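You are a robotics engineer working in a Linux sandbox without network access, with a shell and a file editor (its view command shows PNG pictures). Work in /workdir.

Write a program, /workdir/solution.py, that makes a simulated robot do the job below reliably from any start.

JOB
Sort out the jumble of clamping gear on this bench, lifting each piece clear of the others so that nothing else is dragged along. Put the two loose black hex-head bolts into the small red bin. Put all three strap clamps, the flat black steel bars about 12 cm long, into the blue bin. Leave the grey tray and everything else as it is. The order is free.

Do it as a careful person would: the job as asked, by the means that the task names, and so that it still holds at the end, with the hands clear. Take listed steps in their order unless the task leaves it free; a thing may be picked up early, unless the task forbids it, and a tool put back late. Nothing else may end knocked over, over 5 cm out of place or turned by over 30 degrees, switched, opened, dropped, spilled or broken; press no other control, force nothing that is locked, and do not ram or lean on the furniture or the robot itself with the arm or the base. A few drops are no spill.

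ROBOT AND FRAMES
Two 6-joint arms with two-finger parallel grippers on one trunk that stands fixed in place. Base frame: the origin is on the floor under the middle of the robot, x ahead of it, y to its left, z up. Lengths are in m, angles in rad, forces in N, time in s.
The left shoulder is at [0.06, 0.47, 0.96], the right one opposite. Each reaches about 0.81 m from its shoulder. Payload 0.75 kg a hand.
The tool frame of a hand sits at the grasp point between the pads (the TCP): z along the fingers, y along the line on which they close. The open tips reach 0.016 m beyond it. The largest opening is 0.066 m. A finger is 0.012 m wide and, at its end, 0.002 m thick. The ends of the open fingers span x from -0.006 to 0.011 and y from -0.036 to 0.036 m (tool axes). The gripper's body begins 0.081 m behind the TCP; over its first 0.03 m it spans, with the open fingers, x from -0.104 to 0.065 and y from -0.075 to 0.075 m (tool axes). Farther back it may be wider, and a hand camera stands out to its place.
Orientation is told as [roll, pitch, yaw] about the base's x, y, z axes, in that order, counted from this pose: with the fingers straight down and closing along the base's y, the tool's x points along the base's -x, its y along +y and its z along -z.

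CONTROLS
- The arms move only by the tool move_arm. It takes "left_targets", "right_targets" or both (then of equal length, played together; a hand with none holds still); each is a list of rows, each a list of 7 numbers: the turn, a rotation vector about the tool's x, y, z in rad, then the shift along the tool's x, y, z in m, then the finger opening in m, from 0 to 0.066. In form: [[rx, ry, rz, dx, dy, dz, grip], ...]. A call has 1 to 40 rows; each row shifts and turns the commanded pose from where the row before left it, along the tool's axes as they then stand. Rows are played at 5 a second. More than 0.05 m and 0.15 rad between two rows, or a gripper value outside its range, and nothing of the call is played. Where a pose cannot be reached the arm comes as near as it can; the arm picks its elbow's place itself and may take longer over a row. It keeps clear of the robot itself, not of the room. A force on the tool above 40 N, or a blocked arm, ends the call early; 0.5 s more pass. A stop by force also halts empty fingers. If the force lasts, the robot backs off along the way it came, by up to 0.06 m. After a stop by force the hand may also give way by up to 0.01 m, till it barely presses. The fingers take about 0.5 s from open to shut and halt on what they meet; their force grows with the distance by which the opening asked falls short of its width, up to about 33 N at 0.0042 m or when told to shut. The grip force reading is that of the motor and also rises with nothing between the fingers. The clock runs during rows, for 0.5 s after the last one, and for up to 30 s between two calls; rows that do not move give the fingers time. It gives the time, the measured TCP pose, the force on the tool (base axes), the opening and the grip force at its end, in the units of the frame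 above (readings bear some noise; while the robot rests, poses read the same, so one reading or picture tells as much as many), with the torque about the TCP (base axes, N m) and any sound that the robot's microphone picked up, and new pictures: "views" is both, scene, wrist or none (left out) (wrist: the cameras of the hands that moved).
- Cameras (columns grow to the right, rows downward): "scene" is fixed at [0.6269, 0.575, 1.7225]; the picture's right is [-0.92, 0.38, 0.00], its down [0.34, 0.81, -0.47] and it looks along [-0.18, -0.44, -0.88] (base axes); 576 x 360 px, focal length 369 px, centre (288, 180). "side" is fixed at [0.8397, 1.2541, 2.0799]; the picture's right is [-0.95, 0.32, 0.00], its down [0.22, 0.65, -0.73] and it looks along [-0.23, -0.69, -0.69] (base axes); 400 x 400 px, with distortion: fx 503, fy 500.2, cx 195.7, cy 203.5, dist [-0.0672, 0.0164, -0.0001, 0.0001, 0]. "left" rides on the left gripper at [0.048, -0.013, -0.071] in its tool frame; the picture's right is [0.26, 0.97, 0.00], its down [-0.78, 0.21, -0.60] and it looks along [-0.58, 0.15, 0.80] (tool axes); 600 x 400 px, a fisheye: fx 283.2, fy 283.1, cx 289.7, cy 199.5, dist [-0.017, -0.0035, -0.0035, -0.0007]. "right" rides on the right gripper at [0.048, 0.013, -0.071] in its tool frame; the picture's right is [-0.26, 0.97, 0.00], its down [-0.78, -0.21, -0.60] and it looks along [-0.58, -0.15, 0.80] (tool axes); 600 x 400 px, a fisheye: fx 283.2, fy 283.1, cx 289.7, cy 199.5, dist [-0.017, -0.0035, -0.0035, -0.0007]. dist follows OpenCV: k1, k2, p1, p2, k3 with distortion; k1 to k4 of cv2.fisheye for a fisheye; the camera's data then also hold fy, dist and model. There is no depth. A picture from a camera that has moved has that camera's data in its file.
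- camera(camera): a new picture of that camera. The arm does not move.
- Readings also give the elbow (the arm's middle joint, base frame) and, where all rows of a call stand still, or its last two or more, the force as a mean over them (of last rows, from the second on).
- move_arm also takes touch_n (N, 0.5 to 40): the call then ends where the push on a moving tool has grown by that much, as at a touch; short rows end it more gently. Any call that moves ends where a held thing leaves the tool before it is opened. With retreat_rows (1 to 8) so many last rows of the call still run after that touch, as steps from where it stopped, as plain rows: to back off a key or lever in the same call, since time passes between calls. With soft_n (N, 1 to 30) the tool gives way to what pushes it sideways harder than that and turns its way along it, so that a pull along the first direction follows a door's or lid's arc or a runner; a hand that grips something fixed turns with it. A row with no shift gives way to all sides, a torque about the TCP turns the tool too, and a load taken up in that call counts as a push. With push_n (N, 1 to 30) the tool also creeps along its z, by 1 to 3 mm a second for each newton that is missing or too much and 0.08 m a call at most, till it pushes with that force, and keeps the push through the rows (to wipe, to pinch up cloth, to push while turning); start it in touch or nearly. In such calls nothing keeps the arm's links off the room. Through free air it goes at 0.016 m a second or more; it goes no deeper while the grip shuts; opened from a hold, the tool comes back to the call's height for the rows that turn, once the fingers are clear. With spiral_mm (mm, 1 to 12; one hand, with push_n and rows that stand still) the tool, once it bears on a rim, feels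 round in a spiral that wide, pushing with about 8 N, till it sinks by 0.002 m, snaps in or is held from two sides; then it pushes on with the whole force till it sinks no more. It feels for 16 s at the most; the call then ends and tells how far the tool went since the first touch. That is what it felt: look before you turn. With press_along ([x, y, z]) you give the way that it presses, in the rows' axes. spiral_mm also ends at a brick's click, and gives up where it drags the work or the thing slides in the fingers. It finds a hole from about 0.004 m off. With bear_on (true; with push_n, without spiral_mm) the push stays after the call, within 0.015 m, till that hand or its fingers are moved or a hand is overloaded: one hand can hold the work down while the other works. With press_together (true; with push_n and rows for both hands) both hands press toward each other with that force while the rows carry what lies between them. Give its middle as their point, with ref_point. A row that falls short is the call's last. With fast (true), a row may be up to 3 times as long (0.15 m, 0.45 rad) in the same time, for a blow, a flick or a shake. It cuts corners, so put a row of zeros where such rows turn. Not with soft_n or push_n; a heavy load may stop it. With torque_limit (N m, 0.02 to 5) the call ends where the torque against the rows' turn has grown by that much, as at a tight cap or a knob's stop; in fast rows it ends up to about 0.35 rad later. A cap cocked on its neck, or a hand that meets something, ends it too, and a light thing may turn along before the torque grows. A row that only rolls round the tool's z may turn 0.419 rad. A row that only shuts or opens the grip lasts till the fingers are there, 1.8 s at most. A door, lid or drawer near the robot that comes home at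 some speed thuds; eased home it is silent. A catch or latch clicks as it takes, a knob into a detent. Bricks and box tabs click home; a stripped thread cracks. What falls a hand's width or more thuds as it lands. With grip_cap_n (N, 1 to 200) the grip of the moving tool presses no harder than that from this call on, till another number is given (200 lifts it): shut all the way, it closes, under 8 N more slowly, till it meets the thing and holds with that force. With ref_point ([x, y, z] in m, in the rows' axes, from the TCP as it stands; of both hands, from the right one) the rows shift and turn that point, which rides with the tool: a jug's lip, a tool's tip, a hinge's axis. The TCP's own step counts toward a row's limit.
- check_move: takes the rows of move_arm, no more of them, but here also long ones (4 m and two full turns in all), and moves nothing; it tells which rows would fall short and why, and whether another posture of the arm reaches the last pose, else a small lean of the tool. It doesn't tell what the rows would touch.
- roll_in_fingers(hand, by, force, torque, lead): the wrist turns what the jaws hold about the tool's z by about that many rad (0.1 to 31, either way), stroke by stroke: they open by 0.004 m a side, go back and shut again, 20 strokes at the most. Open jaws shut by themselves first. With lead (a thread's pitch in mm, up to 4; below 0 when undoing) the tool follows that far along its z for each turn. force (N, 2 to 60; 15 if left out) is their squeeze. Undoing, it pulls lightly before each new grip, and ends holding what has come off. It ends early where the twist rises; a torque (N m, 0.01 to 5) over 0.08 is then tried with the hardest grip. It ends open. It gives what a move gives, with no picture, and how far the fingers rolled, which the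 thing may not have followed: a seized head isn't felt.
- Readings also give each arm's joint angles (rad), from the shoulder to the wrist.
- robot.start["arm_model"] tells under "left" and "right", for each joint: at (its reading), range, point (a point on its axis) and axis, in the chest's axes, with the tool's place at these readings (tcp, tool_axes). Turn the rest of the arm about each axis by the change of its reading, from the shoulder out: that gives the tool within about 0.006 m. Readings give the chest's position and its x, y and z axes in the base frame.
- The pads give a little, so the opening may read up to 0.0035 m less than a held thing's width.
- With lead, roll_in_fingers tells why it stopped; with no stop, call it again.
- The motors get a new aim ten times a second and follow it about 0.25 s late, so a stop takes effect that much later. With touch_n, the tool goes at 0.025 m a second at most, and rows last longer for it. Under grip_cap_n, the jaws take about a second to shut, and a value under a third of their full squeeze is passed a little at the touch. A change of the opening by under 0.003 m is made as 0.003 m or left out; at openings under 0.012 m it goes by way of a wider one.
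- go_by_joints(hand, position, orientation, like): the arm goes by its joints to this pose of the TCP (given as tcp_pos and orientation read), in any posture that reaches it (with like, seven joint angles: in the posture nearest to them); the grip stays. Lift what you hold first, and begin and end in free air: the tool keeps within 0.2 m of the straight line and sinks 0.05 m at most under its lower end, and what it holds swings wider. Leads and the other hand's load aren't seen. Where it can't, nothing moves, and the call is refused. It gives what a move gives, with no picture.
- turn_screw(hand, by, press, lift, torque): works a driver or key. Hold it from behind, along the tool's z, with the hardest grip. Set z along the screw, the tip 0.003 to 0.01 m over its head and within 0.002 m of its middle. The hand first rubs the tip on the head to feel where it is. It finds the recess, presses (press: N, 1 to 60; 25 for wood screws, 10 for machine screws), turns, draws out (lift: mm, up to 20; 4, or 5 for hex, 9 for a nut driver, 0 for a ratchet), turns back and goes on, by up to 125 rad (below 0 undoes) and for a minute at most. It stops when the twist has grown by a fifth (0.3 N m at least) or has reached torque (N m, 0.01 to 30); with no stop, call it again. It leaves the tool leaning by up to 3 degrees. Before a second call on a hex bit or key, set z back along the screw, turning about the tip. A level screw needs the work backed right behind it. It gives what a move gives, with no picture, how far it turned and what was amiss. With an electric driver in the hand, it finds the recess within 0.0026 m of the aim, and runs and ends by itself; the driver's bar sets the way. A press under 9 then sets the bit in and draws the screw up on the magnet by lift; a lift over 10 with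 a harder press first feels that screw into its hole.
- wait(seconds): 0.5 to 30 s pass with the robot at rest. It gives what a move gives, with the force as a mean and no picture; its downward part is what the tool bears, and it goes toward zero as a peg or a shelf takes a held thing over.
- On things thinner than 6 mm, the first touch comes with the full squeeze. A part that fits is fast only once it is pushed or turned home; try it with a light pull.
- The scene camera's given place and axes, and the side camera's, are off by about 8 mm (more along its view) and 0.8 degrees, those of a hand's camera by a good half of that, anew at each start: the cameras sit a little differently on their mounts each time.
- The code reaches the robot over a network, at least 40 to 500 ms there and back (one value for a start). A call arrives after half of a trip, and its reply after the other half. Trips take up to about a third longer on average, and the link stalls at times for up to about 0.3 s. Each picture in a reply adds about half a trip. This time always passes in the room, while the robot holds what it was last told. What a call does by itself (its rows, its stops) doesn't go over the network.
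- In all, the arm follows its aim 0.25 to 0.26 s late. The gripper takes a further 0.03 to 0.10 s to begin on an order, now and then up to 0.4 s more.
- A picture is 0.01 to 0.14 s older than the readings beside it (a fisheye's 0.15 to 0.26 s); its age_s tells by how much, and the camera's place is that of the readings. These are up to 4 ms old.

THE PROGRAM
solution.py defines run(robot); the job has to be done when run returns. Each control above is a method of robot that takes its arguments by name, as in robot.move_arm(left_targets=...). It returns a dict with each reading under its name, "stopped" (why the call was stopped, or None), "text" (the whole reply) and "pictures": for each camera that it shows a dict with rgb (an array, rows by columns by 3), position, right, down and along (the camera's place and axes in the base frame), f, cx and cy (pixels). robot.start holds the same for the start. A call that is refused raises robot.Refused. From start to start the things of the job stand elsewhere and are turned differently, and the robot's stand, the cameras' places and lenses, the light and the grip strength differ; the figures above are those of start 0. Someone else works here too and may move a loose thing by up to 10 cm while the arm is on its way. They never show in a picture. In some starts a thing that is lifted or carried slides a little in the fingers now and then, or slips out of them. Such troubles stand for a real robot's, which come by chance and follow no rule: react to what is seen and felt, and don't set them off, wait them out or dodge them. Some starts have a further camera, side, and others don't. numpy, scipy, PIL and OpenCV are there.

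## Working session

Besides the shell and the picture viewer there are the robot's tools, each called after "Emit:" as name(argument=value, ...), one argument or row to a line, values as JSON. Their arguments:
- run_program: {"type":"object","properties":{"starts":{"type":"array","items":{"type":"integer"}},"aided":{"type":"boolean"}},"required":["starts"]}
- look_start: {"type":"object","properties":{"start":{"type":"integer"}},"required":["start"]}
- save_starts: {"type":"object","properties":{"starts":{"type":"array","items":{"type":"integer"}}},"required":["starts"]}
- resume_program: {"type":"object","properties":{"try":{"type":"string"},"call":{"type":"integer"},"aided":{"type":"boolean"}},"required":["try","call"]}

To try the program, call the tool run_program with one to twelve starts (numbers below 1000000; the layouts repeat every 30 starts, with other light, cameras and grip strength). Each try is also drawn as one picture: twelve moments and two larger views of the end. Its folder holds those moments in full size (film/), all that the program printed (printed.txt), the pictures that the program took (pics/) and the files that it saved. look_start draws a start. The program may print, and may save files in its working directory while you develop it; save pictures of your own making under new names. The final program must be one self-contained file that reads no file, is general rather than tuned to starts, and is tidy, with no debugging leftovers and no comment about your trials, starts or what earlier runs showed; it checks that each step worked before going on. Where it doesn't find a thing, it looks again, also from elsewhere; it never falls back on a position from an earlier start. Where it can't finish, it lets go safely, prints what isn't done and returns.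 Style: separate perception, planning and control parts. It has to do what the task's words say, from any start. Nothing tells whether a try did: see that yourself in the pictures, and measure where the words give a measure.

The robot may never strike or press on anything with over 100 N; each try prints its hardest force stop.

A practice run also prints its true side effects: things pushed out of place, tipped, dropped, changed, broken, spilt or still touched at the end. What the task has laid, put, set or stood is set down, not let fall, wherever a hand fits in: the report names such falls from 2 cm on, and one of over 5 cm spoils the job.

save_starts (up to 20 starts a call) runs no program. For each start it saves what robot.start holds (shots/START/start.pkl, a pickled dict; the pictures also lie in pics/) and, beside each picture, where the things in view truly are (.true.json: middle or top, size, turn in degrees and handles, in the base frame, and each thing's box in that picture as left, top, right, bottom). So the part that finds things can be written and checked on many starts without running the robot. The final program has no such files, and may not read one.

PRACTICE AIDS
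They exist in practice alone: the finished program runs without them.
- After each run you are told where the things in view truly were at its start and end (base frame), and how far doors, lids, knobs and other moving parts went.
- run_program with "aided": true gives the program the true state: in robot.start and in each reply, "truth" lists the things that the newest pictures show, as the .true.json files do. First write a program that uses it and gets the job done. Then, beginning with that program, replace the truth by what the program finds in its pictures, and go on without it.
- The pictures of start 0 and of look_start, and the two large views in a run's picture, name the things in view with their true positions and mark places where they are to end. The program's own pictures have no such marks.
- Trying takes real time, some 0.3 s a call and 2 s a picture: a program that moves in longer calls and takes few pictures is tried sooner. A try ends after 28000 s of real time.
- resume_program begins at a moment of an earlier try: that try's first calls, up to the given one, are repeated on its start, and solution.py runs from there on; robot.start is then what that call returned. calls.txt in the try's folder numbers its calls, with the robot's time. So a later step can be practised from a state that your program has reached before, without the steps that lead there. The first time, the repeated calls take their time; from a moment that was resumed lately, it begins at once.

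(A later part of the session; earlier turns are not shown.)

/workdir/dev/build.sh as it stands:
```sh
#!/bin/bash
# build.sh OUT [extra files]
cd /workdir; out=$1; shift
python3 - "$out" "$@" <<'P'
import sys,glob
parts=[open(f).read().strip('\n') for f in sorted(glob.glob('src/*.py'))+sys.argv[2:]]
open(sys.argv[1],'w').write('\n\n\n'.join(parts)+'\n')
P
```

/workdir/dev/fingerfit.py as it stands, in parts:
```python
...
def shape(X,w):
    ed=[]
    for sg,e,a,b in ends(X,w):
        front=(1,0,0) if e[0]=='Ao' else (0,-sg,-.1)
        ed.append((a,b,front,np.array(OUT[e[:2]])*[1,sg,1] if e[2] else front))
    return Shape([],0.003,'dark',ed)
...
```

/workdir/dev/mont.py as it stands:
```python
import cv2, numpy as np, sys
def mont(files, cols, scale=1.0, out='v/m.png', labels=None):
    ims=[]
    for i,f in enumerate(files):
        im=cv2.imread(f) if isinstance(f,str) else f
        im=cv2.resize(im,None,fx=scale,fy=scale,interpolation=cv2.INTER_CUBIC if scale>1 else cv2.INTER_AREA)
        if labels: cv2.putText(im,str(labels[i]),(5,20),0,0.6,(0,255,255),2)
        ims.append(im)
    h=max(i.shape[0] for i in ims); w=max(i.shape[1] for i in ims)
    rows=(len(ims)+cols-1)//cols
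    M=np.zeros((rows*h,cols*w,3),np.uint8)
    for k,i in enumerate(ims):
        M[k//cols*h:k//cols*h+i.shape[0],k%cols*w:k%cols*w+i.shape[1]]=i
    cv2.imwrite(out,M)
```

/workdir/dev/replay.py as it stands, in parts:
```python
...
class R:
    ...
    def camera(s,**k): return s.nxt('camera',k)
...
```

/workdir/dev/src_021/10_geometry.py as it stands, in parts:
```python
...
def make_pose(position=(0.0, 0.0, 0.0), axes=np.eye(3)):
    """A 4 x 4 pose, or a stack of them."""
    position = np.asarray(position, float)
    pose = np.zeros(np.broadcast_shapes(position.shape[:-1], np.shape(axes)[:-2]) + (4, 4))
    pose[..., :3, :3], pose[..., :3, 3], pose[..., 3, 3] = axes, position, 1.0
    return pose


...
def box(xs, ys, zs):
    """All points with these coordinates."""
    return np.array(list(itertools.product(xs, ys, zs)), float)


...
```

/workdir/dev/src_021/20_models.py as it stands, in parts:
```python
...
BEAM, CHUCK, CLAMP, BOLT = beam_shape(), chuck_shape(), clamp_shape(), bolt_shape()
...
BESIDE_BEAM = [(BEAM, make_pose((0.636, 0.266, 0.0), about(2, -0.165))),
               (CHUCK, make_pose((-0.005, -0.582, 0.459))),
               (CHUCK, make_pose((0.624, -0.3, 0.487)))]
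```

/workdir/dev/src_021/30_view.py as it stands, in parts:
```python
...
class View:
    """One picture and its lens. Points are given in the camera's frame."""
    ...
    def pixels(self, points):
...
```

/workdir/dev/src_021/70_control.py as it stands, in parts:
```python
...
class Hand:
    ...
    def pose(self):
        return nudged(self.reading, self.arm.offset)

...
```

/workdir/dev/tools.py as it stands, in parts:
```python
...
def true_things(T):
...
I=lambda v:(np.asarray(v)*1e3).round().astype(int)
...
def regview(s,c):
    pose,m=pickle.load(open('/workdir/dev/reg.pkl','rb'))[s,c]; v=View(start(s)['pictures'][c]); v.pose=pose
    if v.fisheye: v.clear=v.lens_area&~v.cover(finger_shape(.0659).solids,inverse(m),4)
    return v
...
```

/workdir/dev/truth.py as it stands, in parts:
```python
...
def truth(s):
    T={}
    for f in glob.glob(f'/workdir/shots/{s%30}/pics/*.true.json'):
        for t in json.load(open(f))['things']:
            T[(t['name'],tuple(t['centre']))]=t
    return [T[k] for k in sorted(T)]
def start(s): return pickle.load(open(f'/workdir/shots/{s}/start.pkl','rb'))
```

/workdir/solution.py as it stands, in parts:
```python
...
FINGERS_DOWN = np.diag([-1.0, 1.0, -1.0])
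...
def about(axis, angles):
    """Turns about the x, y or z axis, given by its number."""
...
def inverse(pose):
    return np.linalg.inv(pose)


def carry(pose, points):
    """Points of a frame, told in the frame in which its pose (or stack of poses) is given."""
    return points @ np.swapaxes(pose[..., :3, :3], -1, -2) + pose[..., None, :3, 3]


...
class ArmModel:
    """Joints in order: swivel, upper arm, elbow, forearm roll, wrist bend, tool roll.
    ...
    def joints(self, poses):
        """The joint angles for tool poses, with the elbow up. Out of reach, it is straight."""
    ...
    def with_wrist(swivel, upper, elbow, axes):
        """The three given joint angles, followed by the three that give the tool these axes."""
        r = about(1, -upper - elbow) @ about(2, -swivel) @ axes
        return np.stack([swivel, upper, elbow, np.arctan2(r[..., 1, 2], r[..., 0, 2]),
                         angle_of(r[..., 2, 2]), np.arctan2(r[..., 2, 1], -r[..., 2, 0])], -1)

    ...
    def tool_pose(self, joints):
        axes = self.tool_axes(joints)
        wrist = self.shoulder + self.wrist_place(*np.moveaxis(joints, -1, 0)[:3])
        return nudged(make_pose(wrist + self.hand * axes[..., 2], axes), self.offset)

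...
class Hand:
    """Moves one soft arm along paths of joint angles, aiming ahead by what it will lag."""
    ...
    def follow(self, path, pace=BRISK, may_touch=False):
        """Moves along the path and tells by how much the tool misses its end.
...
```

View /workdir/v/u1.png

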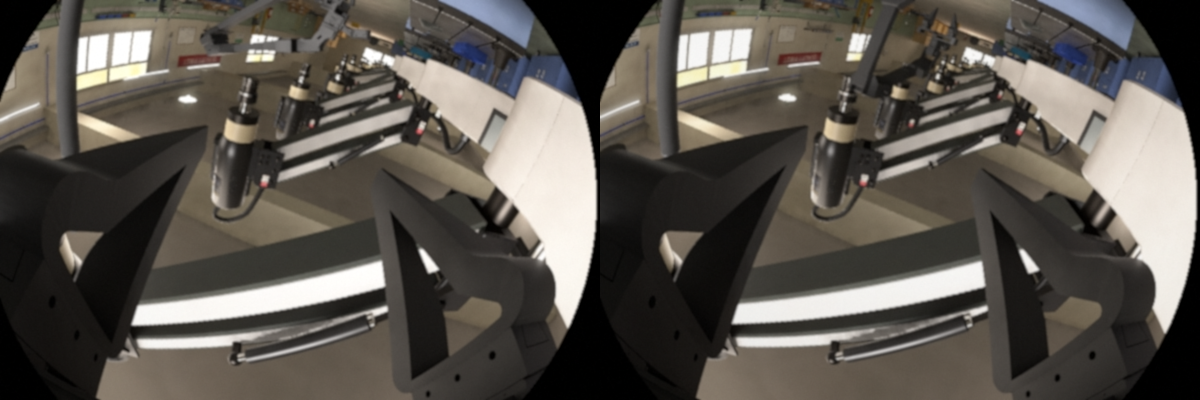

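```bash
cd /workdir; python3 - <<'E'
import cv2,glob,numpy as np
F=[cv2.imread(f) for f in sorted(glob.glob('/workdir/runs/022_start9/pics/*_left.png'))[1:]]
g=lambda f,b:cv2.cvtColor(f,cv2.COLOR_BGR2GRAY)[b].astype(np.float32)
def sh(a,b):
    M=np.eye(2,3,dtype=np.float32); cv2.findTransformECC(a,b,M,cv2.MOTION_TRANSLATION); return M[:,2]
for f in F[1:]:
    m=np.s_[110:220,205:290]; r=np.s_[20:110,60:160]
    print(sh(g(F[0],m),g(f,m)).round(2),sh(g(F[0],r),g(f,r)).round(2))
ims=[cv2.resize(F[i][30:140,215:315][::-1,::-1],None,fx=3,fy=3,interpolation=cv2.INTER_CUBIC) for i in (0,4,6,8,10)]
cv2.imwrite('/workdir/v/u1.png',(255*(np.hstack(ims)/255.)**.7).astype(np.uint8))
E
```

```text
[-0.33 -0.4 ] [ 0.24 -1.28]
[-0.39 -0.49] [ 0.3  -1.49]
[-0.43 -0.53] [ 0.34 -1.6 ]
[-0.49 -0.59] [ 0.37 -1.74]
[-0.51 -0.62] [ 0.41 -1.95]
[-0.57 -0.68] [ 0.4  -2.16]
[-0.57 -0.84] [ 0.45 -2.32]
[-0.19 -2.51] [ 0.45 -2.38]
[-0.14 -2.98] [ 0.47 -2.46]
[-0.17 -3.04] [ 0.45 -2.5 ]
[-0.2  -3.05] [ 0.49 -2.61]
[-0.2  -3.08] [ 0.48 -2.66]
```

View /workdir/v/u1.png

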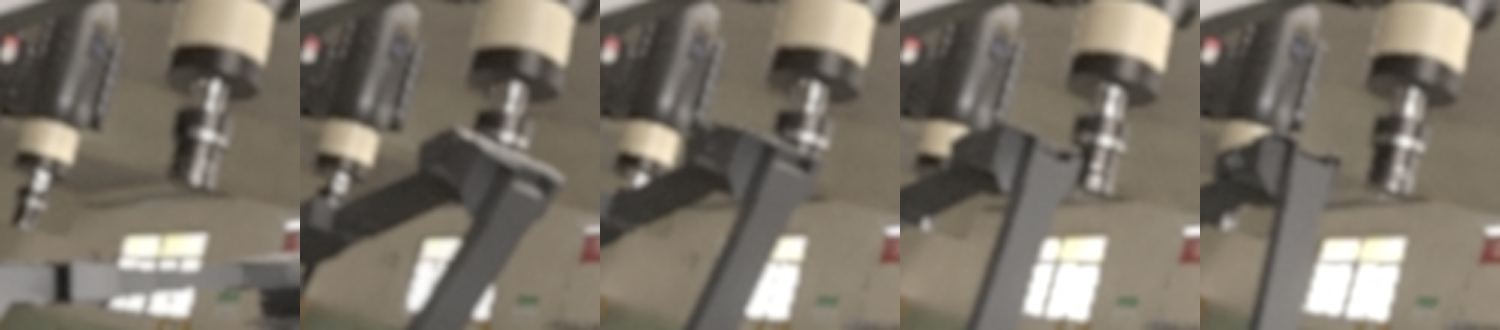

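```bash
cd /workdir/dev; export OMP_NUM_THREADS=1; cat > exp8.py <<'E'
def run(robot):
    L,R=Hand(robot,'left'),Hand(robot,'right')
    def show(side):
        T=robot.camera(camera=side)['truth']
        print(side,[(t['name'][-14:],t['centre'],t.get('size')) for t in T if 'rear' in t['name'] or ('holder' in t['name'] and t['centre'][1]<-.2)])
    L.follow([L.arm.with_wrist(-.3,.42,1.5,FINGERS_DOWN)])
    R.follow([R.arm.with_wrist(1.5,.42,1.5,about(2,1.5)@FINGERS_DOWN)])
    for q in ([1.5,.5,1.5,1.7,1.8,0],[1.5,.5,1.5,1.9,1.6,0],[1.5,.3,1.75,2.0,2.0,0]):
        R.follow([np.array(q,float)]); show('right')
E
cd ..; dev/build.sh solution.py dev/exp8.py; cd dev; python3 - <<'E'
from tools import *
a=ArmModel(start(0),'right')
for q in ([1.5,.5,1.5,1.7,1.8,0],[1.5,.5,1.5,1.9,1.6,0],[1.5,.3,1.75,2.0,2.0,0]):
    p=a.tool_pose(np.array(q,float)); print(I(p[:3,3]),carry(inverse(p),np.array([[-.025,-.537,1.3]]))-[.048,0,-.071])
E
```

```text
[-105  -69 1145] [[ 0.45  -0.036  0.065]]
[ -97  -17 1165] [[ 0.479 -0.051 -0.046]]
[ -82 -141 1219] [[ 0.352 -0.063  0.119]]
```

```bash
cd /workdir/dev; export OMP_NUM_THREADS=1; sed -i 's/for q in (.*):/for q in ([1.5,.5,1.5,-1.7,1.8,2.9],[1.3,.5,1.5,-1.8,2.05,2.9],[.7,.5,1.6,-1.8,2.05,2.9]):/' exp8.py; cd ..; dev/build.sh solution.py dev/exp8.py; cd dev; python3 - <<'E'
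from tools import *
a=ArmModel(start(0),'right')
for q in ([1.5,.5,1.5,-1.7,1.8,2.9],[1.3,.5,1.5,-1.8,2.05,2.9],[.7,.5,1.6,-1.8,2.05,2.9]):
    p=a.tool_pose(np.array(q,float)); print(I(p[:3,3]),carry(inverse(p),np.array([[-.025,-.537,1.3]]))-[.048,0,-.071])
E
```

```text
[ 280  -96 1145] [[-0.563 -0.143 -0.089]]
[ 321 -177 1178] [[-0.543 -0.139  0.06 ]]
[ 436 -379 1158] [[-0.52  -0.182  0.111]]
```

Emit:
run_program(
  starts=[0],
  aided=true,
)

```text
start 0: the program ran to its end; ended at 20 s after 8 calls; force stops 0; side effects: none; picture: runs/023_start0/film.png
truly, at the start (base frame, m): long hex bolt middle [0.425, -0.085, 0.791], turned -120.0 degrees; reject bin middle [0.435, -0.23, 0.806], turned -171.0 degrees; long hex bolt middle [0.488, -0.08, 0.791], turned -70.0 degrees; strap clamp middle [0.474, 0.097, 0.799], turned 180.0 degrees; parts bin middle [0.64, 0.284, 0.812], turned -160.0 degrees; strap clamp middle [0.425, 0.024, 0.799], turned -90.0 degrees; strap clamp middle [0.488, 0.024, 0.799], turned -90.0 degrees; report tray middle [0.455, -0.01, 0.793], turned -90.0 degrees; first bench front tapping arm elbow middle [0.559, -0.105, 1.24], turned to -0.0 degrees (shut -64.0, open 236.0); first bench front tapping arm gas spring rod middle [0.504, -0.016, 1.283], turned to -0.0 degrees (shut -80.0, open 80.0); first bench front tapping arm lower bar middle [0.343, 0.0, 1.335], turned to -0.0 degrees (shut 9.0, open -56.0); empty tap holder middle [0.445, 0.39, 0.813], turned 180.0 degrees; empty tap holder middle [0.04, 0.149, 1.273], turned -180.0 degrees; first bench front tapping arm gas spring middle [0.413, 0.029, 1.385], slid to -0.0 (shut -0.12, open 0.12); first bench front tapping arm housing middle [0.707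, 0.145, 1.095], turned to 0.0 degrees (shut -110.0, open 110.0); first bench front tapping arm chuck middle [0.04, 0.149, 1.31], turned to -0.0 degrees (shut 0.0, open 360.0)
truly, at the end (base frame, m): long hex bolt middle [0.425, -0.085, 0.791], turned -120.0 degrees; reject bin middle [0.435, -0.23, 0.806], turned -171.0 degrees; long hex bolt middle [0.488, -0.08, 0.791], turned -70.0 degrees; strap clamp middle [0.474, 0.097, 0.799], turned 180.0 degrees; parts bin middle [0.64, 0.284, 0.812], turned -160.0 degrees; strap clamp middle [0.425, 0.024, 0.799], turned -90.0 degrees; strap clamp middle [0.488, 0.024, 0.799], turned -90.0 degrees; empty tap holder middle [0.445, 0.39, 0.813], turned 180.0 degrees; first bench front tapping arm elbow middle [0.559, -0.105, 1.24], turned to -0.0 degrees (shut -64.0, open 236.0); first bench rear tapping arm housing middle [0.67, -0.57, 1.095], turned to 0.0 degrees (shut -110.0, open 110.0); first bench rear tapping arm power switch middle [0.768, -0.449, 1.19], turned to 0.0 degrees (shut 0.0, open 90.0); first bench left drawer middle [0.5, 0.216, 0.602], slid to 0.0 (shut 0.0, open 0.38); first bench front tapping arm gas spring rod middle [0.504, -0.016, 1.283], turned to -0.0 degrees (shut -80.0, open 80.0); first bench rear tapping arm gas spring rod middle [0.429, -0.705, 1.285], turned to -0.0 degrees (shut -80.0, open 80.0); first bench front tapping arm housing middle [0.707, 0.145, 1.095], turned to 0.0 degrees (shut -110.0, open 110.0); report tray middle [0.455, -0.01, 0.793], turned -90.0 degrees
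truly, parts that move: first bench front tapping arm elbow turns from -64 (shut) to 236 (open) degrees: -0 at the start, -0 to -0 on the way, -0 at the end; first bench front tapping arm gas spring rod turns from -80 (shut) to 80 (open) degrees: -0 at the start, -0 to -0 on the way, -0 at the end; first bench front tapping arm lower bar turns from 9 (shut) to -56 (open) degrees: -0 at the start, -0 to -0 on the way, -0 at the end; first bench front tapping arm gas spring slides from -120 (shut) to 120 (open) mm: -0 at the start, -0 to -0 on the way, -0 at the end; first bench front tapping arm housing turns from -110 (shut) to 110 (open) degrees: 0 at the start, 0 to 0 on the way, 0 at the end; first bench front tapping arm chuck turns from 0 (shut) to 360 (open) degrees: -0 at the start, -0 to -0 on the way, -0 at the end; first bench left drawer slides from 0 (shut) to 380 (open) mm: 0 at the start, 0 to 0 on the way, 0 at the end; first bench front tapping arm power switch turns from 0 (shut) to 90 (open) degrees: 0 at the start, 0 to 0 on the way, 0 at the end
right []
right []
right [('ng arm housing', [0.67, -0.57, 1.095], None), ('m power switch', [0.768, -0.449, 1.19], None), ('gas spring rod', [0.429, -0.705, 1.285], None)]
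```

```bash
cd /workdir; python3 - <<'E'
import cv2,glob,numpy as np
F=[cv2.imread(f) for f in sorted(glob.glob('/workdir/runs/023_start0/pics/*_right.png'))[1:]]
cv2.imwrite('/workdir/v/u1.png',np.hstack(F))
E
```

```text
(no output)
```

View /workdir/v/u1.png

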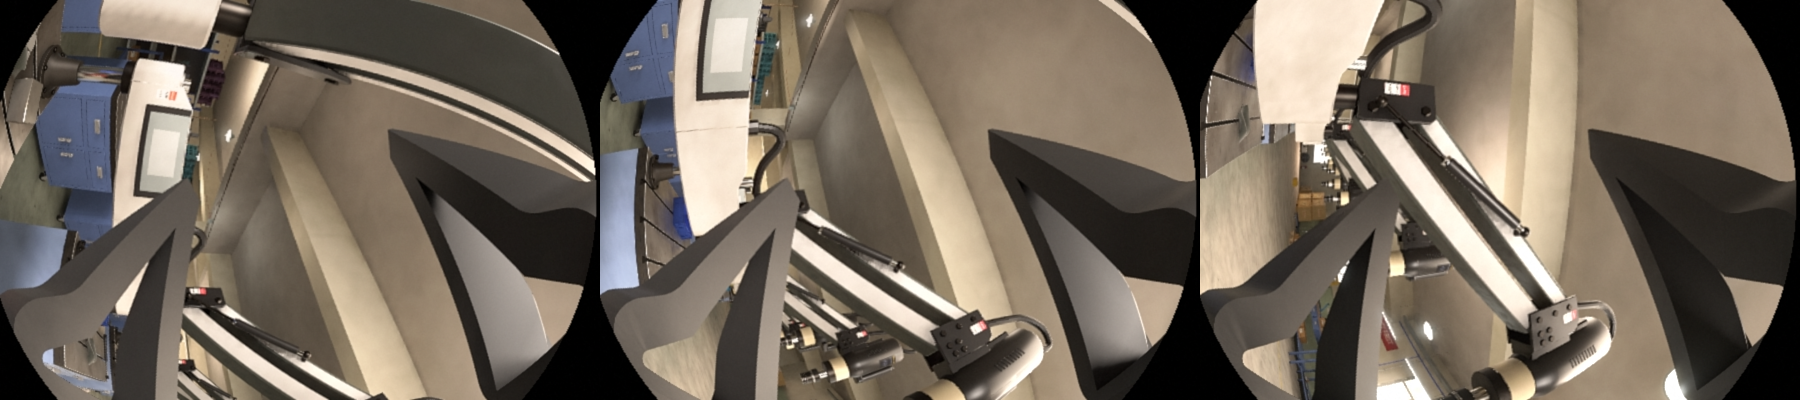

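```bash
cd /workdir/dev; export OMP_NUM_THREADS=1; python3 - <<'E'
from tools import *
import json
for s in (5,35):
  for f in glob.glob(f'/workdir/shots/{s}/pics/*.true.json'):
    T=json.load(open(f)); T=T if isinstance(T,list) else T.get('things',T)
    if 'left' in f or s==5: print(s,[(t['name'][12:17]+t['name'][-8:],t['centre']) for t in T if any(k in t['name'] for k in ('elbow','rod','chuck'))])
ims=[]
for s,c in ((9,'scene'),(39,'scene'),(69,'scene'),(39,'side'),(0,'scene'),(3,'scene'),(12,'scene'),(0,'side')):
    v=regview(s,c)
    class R: start=start(s)
    h=Hand(R,'left'); q=h.joints; a=h.arm
    P=make_pose(a.shoulder,about(2,q[0])@about(1,q[1]-.197))
    pts=box((-.013,.06),(-.07,-.06,-.05,0,.05,.06,.07),[.31]); px=v.pixels(carry(inverse(v.pose)@P,pts)); c0=px.mean(0); k=5
    if not(20<c0[0]<v.rgb.shape[1]-20 and c0[1]>15): continue
    im=cv2.resize((255*(v.rgb[...,::-1]/255)**.6).astype(np.uint8),None,fx=k,fy=k,interpolation=cv2.INTER_CUBIC)
    for p in px: cv2.circle(im,tuple(((p+.5)*k).astype(int)),2,(0,255,0),-1)
    ims.append(cv2.getRectSubPix(im,(400,400),tuple(map(float,c0*k))))
cv2.imwrite('/workdir/v/u1.png',np.hstack(ims[:4]))
E
```

```text
5 [('rear ring rod', [0.279, -0.655, 1.285]), ('frontring rod', [0.354, 0.034, 1.283])]
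5 [('rear ring rod', [0.279, -0.655, 1.285]), ('frontring rod', [0.354, 0.034, 1.283])]
5 [('rear ring rod', [0.279, -0.655, 1.285]), ('frontring rod', [0.354, 0.034, 1.283])]
5 [('rear ring rod', [0.279, -0.655, 1.285]), ('frontring rod', [0.354, 0.034, 1.283])]
35 [('frontring rod', [0.354, 0.034, 1.283]), ('rear rm elbow', [0.332, -0.743, 1.24]), ('frontrm elbow', [0.409, -0.055, 1.24])]
```

View /workdir/v/u1.png

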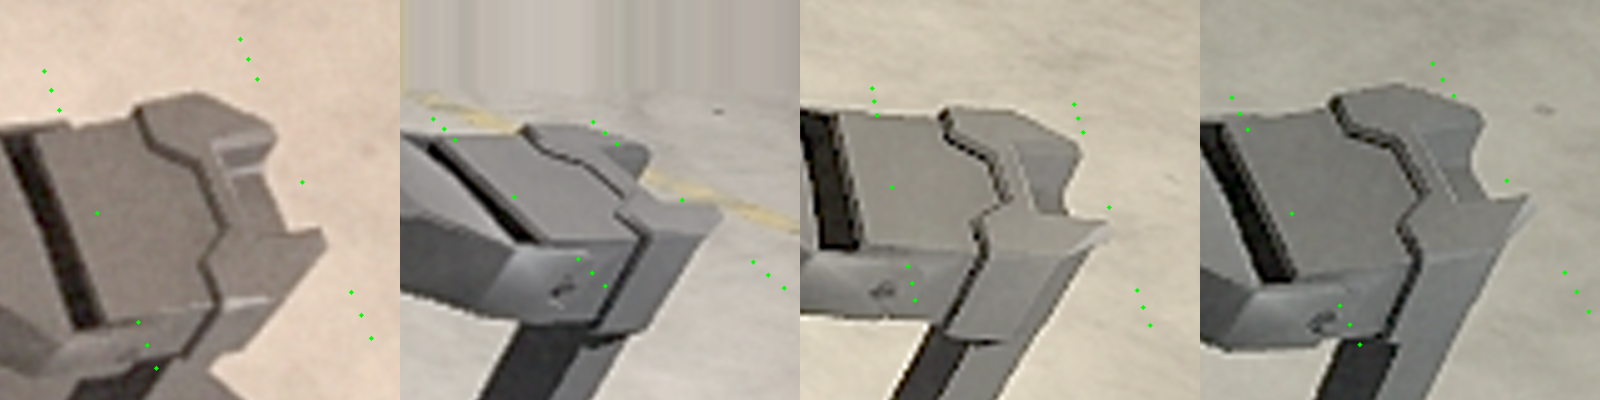

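```bash
cd /workdir/dev; export OMP_NUM_THREADS=1; sed -n 1,60p ../src/30_view.py | grep -n "picture\[" ; cat > u3.py <<'E'
from tools import *
import json
def pic(f):
    d=json.load(open(f[:-3]+'json')); d['rgb']=cv2.imread(f)[...,::-1].copy(); return d
fs=sorted(glob.glob('/workdir/runs/022_start9/pics/*_left.png'))[1:]
a=ArmModel(start(9),'right'); A=true_things(truth(9)); B=next(t for t in A if t.shape is BEAM)
if __name__=='__main__':
  ims=[]
  for i,u in ((2,-.494),(5,-.199),(7,.001),(8,.1),(9,.206),(12,.501)):
    v=View(pic(fs[i])); k=4
    P=make_pose(a.shoulder,about(2,-1.37)@about(1,u-.197))
    im=cv2.resize((255*(v.rgb[...,::-1]/255)**.6).astype(np.uint8),None,fx=k,fy=k,interpolation=cv2.INTER_CUBIC)
    ch=v.pixels(carry(inverse(v.pose)@B.pose@BESIDE_BEAM[2][1],CHUCK.corners)); d=np.array([248.5,76])-v.pixels(carry(inverse(v.pose)@B.pose@BESIDE_BEAM[2][1],np.zeros((1,3))))[0]; print(d,v.pose[:3,3])
    for p in ch+d: cv2.circle(im,tuple(((p+.5)*k).astype(int)),1,(0,0,255),-1)
    for p in v.pixels(carry(inverse(v.pose)@P,box((-.013,.06),(-.05,.05),[.31])))+d: cv2.circle(im,tuple(((p+.5)*k).astype(int)),2,(0,255,0),-1)
    ims.append(im[50*k:150*k,200*k:330*k][::-1,::-1])
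  cv2.imwrite('/workdir/v/u1.png',np.vstack([np.hstack(ims[:3]),np.hstack(ims[3:])]))
E
python3 u3.py
```

```text
[  2.992 -17.608] [0.385 0.244 1.077]
[  3.045 -17.517] [0.385 0.245 1.076]
[  3.059 -17.438] [0.385 0.245 1.076]
[  3.03  -17.258] [0.385 0.245 1.076]
[  3.013 -17.238] [0.385 0.245 1.076]
[  3.053 -17.152] [0.385 0.245 1.075]
```

View /workdir/v/u1.png

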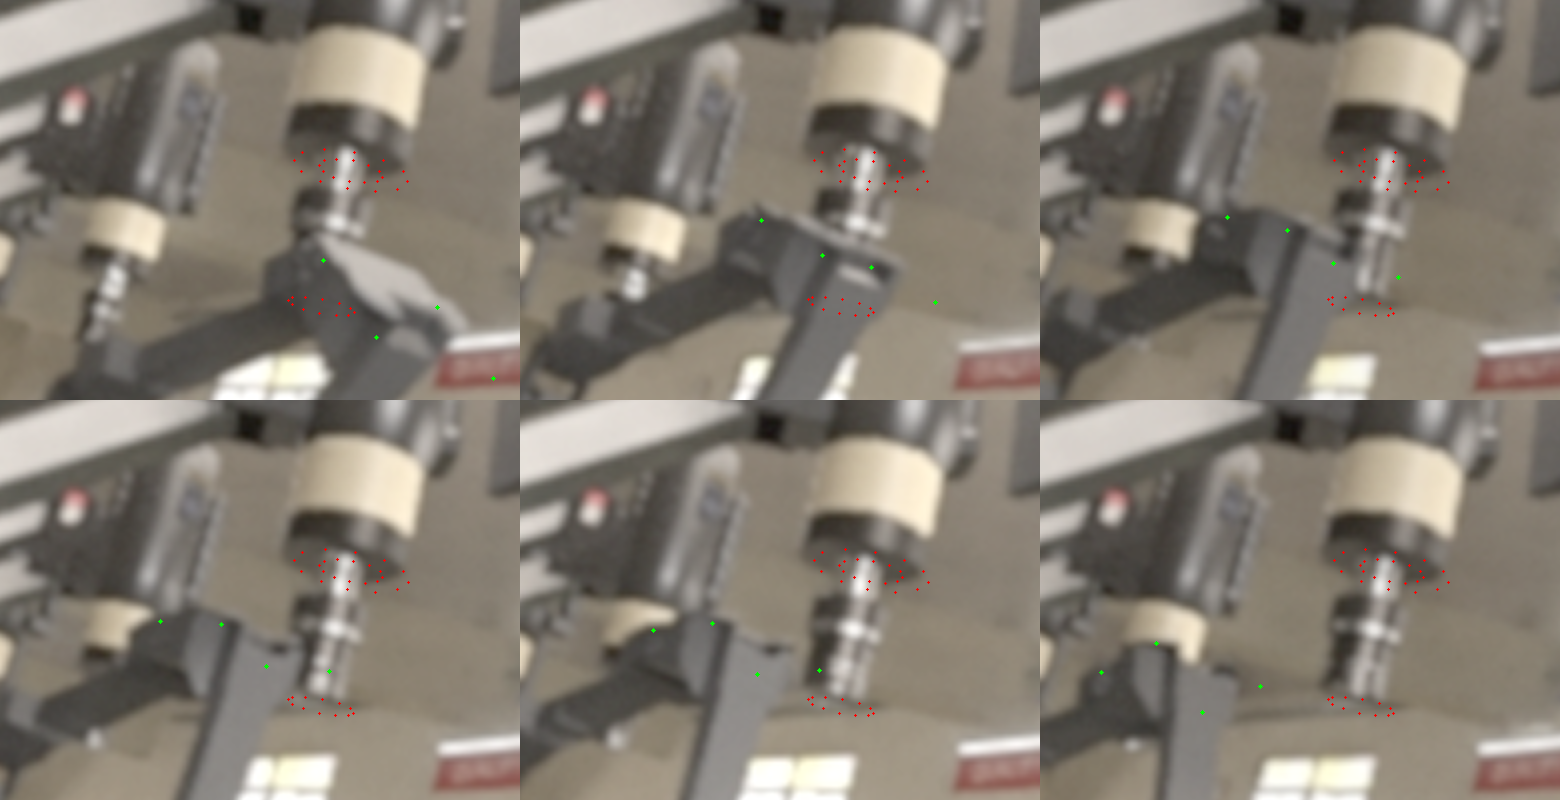

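```bash
cd /workdir/dev; cat > exp9.py <<'E'
class Tap:
    def __init__(s,r): s.r=r; s.start=r.start; s.hit=[]
    def move_arm(s,**k):
        x=s.r.move_arm(**k); s.hit+=[l for l in x['text'].splitlines() if 'leant' in l]; return x
def run(robot):
    t=Tap(robot); L,R=Hand(t,'left'),Hand(t,'right')
    L.follow([L.arm.with_wrist(-.3,.42,1.5,about(2,-2.0)@about(1,-1.2)@FINGERS_DOWN)])
    Q=lambda s,u:R.arm.with_wrist(s,u,1.88-u,about(2,s)@FINGERS_DOWN)
    for s in (-1.3,-1.7,-.9,2.1,1.8):
        R.follow([Q(s,-.65)]); R.follow([Q(s,-.4)],.015); robot.camera(camera='left')
        for u in np.arange(-.38,.42,.02):
            if t.hit: break
            R.follow([Q(s,u)])
        print(s,R.joints[:3].round(3),t.hit); robot.camera(camera='left')
        R.follow([Q(s,-.65)],.015); t.hit=[]
E
cd ..; dev/build.sh solution.py dev/exp9.py
```

```text
(no output)
```

Emit:
run_program(
  starts=[9],
  aided=true,
)

```text
start 9: the program crashed; ended at 44 s after 26 calls; force stops 0; side effects: none; picture: runs/024_start9/film.png
truly, at the start (base frame, m): long hex bolt middle [0.425, -0.035, 0.791], turned -120.0 degrees; reject bin middle [0.406, -0.198, 0.806], turned -116.0 degrees; long hex bolt middle [0.488, -0.03, 0.791], turned -70.0 degrees; strap clamp middle [0.474, 0.147, 0.799], turned 180.0 degrees; parts bin middle [0.617, 0.336, 0.812], turned -129.0 degrees; strap clamp middle [0.425, 0.074, 0.799], turned -90.0 degrees; strap clamp middle [0.488, 0.074, 0.799], turned -90.0 degrees; empty tap holder middle [0.445, 0.44, 0.813], turned 180.0 degrees; first bench front tapping arm housing middle [0.707, 0.195, 1.095], turned to 0.0 degrees (shut -110.0, open 110.0); report tray middle [0.455, 0.04, 0.793], turned -90.0 degrees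; first bench front tapping arm gas spring rod middle [0.504, 0.034, 1.283], turned to -0.0 degrees (shut -80.0, open 80.0); first bench front tapping arm lower bar middle [0.343, 0.05, 1.335], turned to -0.0 degrees (shut 9.0, open -56.0); first bench front tapping arm gas spring middle [0.413, 0.079, 1.385], slid to -0.0 (shut -0.12, open 0.12); first bench front tapping arm elbow middle [0.559, -0.055, 1.24], turned to -0.0 degrees (shut -64.0, open 236.0); shop rag middle [0.667, 0.049, 0.787], its own corners [[0.715, 0.082, 0.777], [0.635, 0.039, 0.777], [0.57, 0.01, 0.777], [0.742, 0.0, 0.777]], 49% lying open; first bench front tapping arm power switch middle [0.783, 0.33, 1.19], turned to 0.0 degrees (shut 0.0, open 90.0)
truly, at the end (base frame, m): long hex bolt middle [0.425, -0.035, 0.791], turned -120.0 degrees; reject bin middle [0.406, -0.198, 0.806], turned -116.0 degrees; long hex bolt middle [0.488, -0.03, 0.791], turned -70.0 degrees; strap clamp middle [0.474, 0.147, 0.799], turned 180.0 degrees; parts bin middle [0.617, 0.336, 0.812], turned -129.0 degrees; strap clamp middle [0.425, 0.074, 0.799], turned -90.0 degrees; strap clamp middle [0.488, 0.074, 0.799], turned -90.0 degrees; first bench front tapping arm gas spring rod middle [0.504, 0.034, 1.283], turned to -0.0 degrees (shut -80.0, open 80.0); first bench front tapping arm lower bar middle [0.343, 0.05, 1.335], turned to -0.0 degrees (shut 9.0, open -56.0); report tray middle [0.455, 0.04, 0.793], turned -90.0 degrees; first bench front tapping arm housing middle [0.707, 0.195, 1.095], turned to 0.0 degrees (shut -110.0, open 110.0); first bench front tapping arm gas spring middle [0.413, 0.079, 1.385], slid to -0.0 (shut -0.12, open 0.12); first bench front tapping arm elbow middle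 [0.559, -0.055, 1.24], turned to -0.0 degrees (shut -64.0, open 236.0); empty tap holder middle [0.445, 0.44, 0.813], turned 180.0 degrees; first bench front tapping arm upper bar middle [0.347, 0.049, 1.431], turned to -0.0 degrees (shut -61.0, open 14.0); empty tap holder middle [0.04, 0.199, 1.273], turned -180.0 degrees
truly, parts that move: first bench front tapping arm housing turns from -110 (shut) to 110 (open) degrees: 0 at the start, 0 to 0 on the way, 0 at the end; first bench front tapping arm gas spring rod turns from -80 (shut) to 80 (open) degrees: -0 at the start, -0 to -0 on the way, -0 at the end; first bench front tapping arm lower bar turns from 9 (shut) to -56 (open) degrees: -0 at the start, -0 to -0 on the way, -0 at the end; first bench front tapping arm gas spring slides from -120 (shut) to 120 (open) mm: -0 at the start, -0 to -0 on the way, -0 at the end; first bench front tapping arm elbow turns from -64 (shut) to 236 (open) degrees: -0 at the start, -0 to -0 on the way, -0 at the end; first bench front tapping arm power switch turns from 0 (shut) to 90 (open) degrees: 0 at the start, 0 to 0 on the way, 0 at the end; first bench front tapping arm upper bar turns from -61 (shut) to 14 (open) degrees: -0 at the start, -0 to -0 on the way, -0 at the end
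-1.3 [-1.295e+00  1.000e-03  1.877e+00] ['the right upper arm leant on something, up to 4 N']
Traceback (most recent call last):
  File "solution.py", line 2320, in run
    R.follow([Q(s,-.65)],.015); t.hit=[]
    ~~~~~~~~^^^^^^^^^^^^^^^^^^
  File "solution.py", line 1878, in follow
    self.play(self.rows_along(postures))
    ~~~~~~~~~^^^^^^^^^^^^^^^^^^^^^^^^^^^
  File "solution.py", line 1930, in play
    raise (ForceStop if "force" in trouble else Setback)(trouble)
<run_path>.Setback: out of reach
```

```bash
cd /workdir/dev; sed -i 's/-\.65/-.52/g; s/for s in (-1.3,-1.7,-.9,2.1,1.8)/for s in (-1.0,-1.6,-1.9,-.7)/' exp9.py; cd ..; dev/build.sh solution.py dev/exp9.py
```

```text
(no output)
```

Emit:
run_program(
  starts=[9],
  aided=true,
)

```text
start 9: the program ran to its end; ended at 225 s after 159 calls; force stops 0; side effects: tap2 holder was pushed out of place; picture: runs/025_start9/film.png
truly, at the start (base frame, m): long hex bolt middle [0.425, -0.035, 0.791], turned -120.0 degrees; reject bin middle [0.406, -0.198, 0.806], turned -116.0 degrees; long hex bolt middle [0.488, -0.03, 0.791], turned -70.0 degrees; strap clamp middle [0.474, 0.147, 0.799], turned 180.0 degrees; parts bin middle [0.617, 0.336, 0.812], turned -129.0 degrees; strap clamp middle [0.425, 0.074, 0.799], turned -90.0 degrees; strap clamp middle [0.488, 0.074, 0.799], turned -90.0 degrees; empty tap holder middle [0.445, 0.44, 0.813], turned 180.0 degrees; first bench front tapping arm housing middle [0.707, 0.195, 1.095], turned to 0.0 degrees (shut -110.0, open 110.0); report tray middle [0.455, 0.04, 0.793], turned -90.0 degrees; first bench front tapping arm gas spring rod middle [0.504, 0.034, 1.283], turned to -0.0 degrees (shut -80.0, open 80.0); first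 bench front tapping arm lower bar middle [0.343, 0.05, 1.335], turned to -0.0 degrees (shut 9.0, open -56.0); first bench front tapping arm gas spring middle [0.413, 0.079, 1.385], slid to -0.0 (shut -0.12, open 0.12); first bench front tapping arm elbow middle [0.559, -0.055, 1.24], turned to -0.0 degrees (shut -64.0, open 236.0); shop rag middle [0.667, 0.049, 0.787], its own corners [[0.715, 0.082, 0.777], [0.635, 0.039, 0.777], [0.57, 0.01, 0.777], [0.742, 0.0, 0.777]], 49% lying open; first bench front tapping arm power switch middle [0.783, 0.33, 1.19], turned to 0.0 degrees (shut 0.0, open 90.0)
truly, at the end (base frame, m): long hex bolt middle [0.425, -0.035, 0.791], turned -120.0 degrees; reject bin middle [0.406, -0.198, 0.806], turned -116.0 degrees; long hex bolt middle [0.488, -0.03, 0.791], turned -70.0 degrees; strap clamp middle [0.474, 0.147, 0.799], turned 180.0 degrees; parts bin middle [0.617, 0.336, 0.812], turned -129.0 degrees; strap clamp middle [0.425, 0.074, 0.799], turned -90.0 degrees; strap clamp middle [0.488, 0.074, 0.799], turned -90.0 degrees; first bench front tapping arm gas spring rod middle [0.504, 0.034, 1.283], turned to -0.0 degrees (shut -80.0, open 80.0); first bench front tapping arm lower bar middle [0.343, 0.05, 1.335], turned to -0.0 degrees (shut 9.0, open -56.0); report tray middle [0.455, 0.04, 0.793], turned -90.0 degrees; first bench front tapping arm housing middle [0.707, 0.195, 1.095], turned to 0.0 degrees (shut -110.0, open 110.0); first bench front tapping arm gas spring middle [0.413, 0.079, 1.385], slid to -0.0 (shut -0.12, open 0.12); first bench front tapping arm elbow middle [0.559, -0.055, 1.24], turned to -0.0 degrees (shut -64.0, open 236.0); empty tap holder middle [0.445, 0.44, 0.813], turned 180.0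 degrees; first bench front tapping arm upper bar middle [0.347, 0.049, 1.431], turned to -0.0 degrees (shut -61.0, open 14.0); empty tap holder middle [0.04, 0.199, 1.273], turned -180.0 degrees
truly, parts that move: first bench front tapping arm housing turns from -110 (shut) to 110 (open) degrees: 0 at the start, 0 to 0 on the way, 0 at the end; first bench front tapping arm gas spring rod turns from -80 (shut) to 80 (open) degrees: -0 at the start, -0 to -0 on the way, -0 at the end; first bench front tapping arm lower bar turns from 9 (shut) to -56 (open) degrees: -0 at the start, -0 to -0 on the way, -0 at the end; first bench front tapping arm gas spring slides from -120 (shut) to 120 (open) mm: -0 at the start, -0 to -0 on the way, -0 at the end; first bench front tapping arm elbow turns from -64 (shut) to 236 (open) degrees: -0 at the start, -0 to -0 on the way, -0 at the end; first bench front tapping arm power switch turns from 0 (shut) to 90 (open) degrees: 0 at the start, 0 to 0 on the way, 0 at the end; first bench front tapping arm upper bar turns from -61 (shut) to 14 (open) degrees: -0 at the start, -0 to -0 on the way, -0 at the end; first bench rear tapping arm lower bar turns from 6 (shut) to -60 (open) degrees: -0 at the start, -0 to -0 on the way, -0 at the end
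-1.0 [-0.998  0.062  1.818] ['the right upper arm leant on something, up to 5 N']
-1.6 [-1.599  0.303  1.577] ['the right upper arm leant on something, up to 5 N']
-1.9 [-1.9    0.405  1.475] []
-0.7 [-0.699  0.402  1.479] []
```

```bash
cd /workdir; python3 - <<'E'
import cv2,glob,numpy as np
F=[cv2.imread(f) for f in sorted(glob.glob('/workdir/runs/025_start9/pics/*_left.png'))[1:]]
ims=[cv2.resize(f[110:290,190:330][::-1,::-1],None,fx=2.6,fy=2.6,interpolation=cv2.INTER_CUBIC) for f in F]
cv2.imwrite('/workdir/v/u1.png',(255*(np.vstack([np.hstack(ims[:4]),np.hstack(ims[4:8])])/255.)**.7).astype(np.uint8))
E
```

```text
(no output)
```

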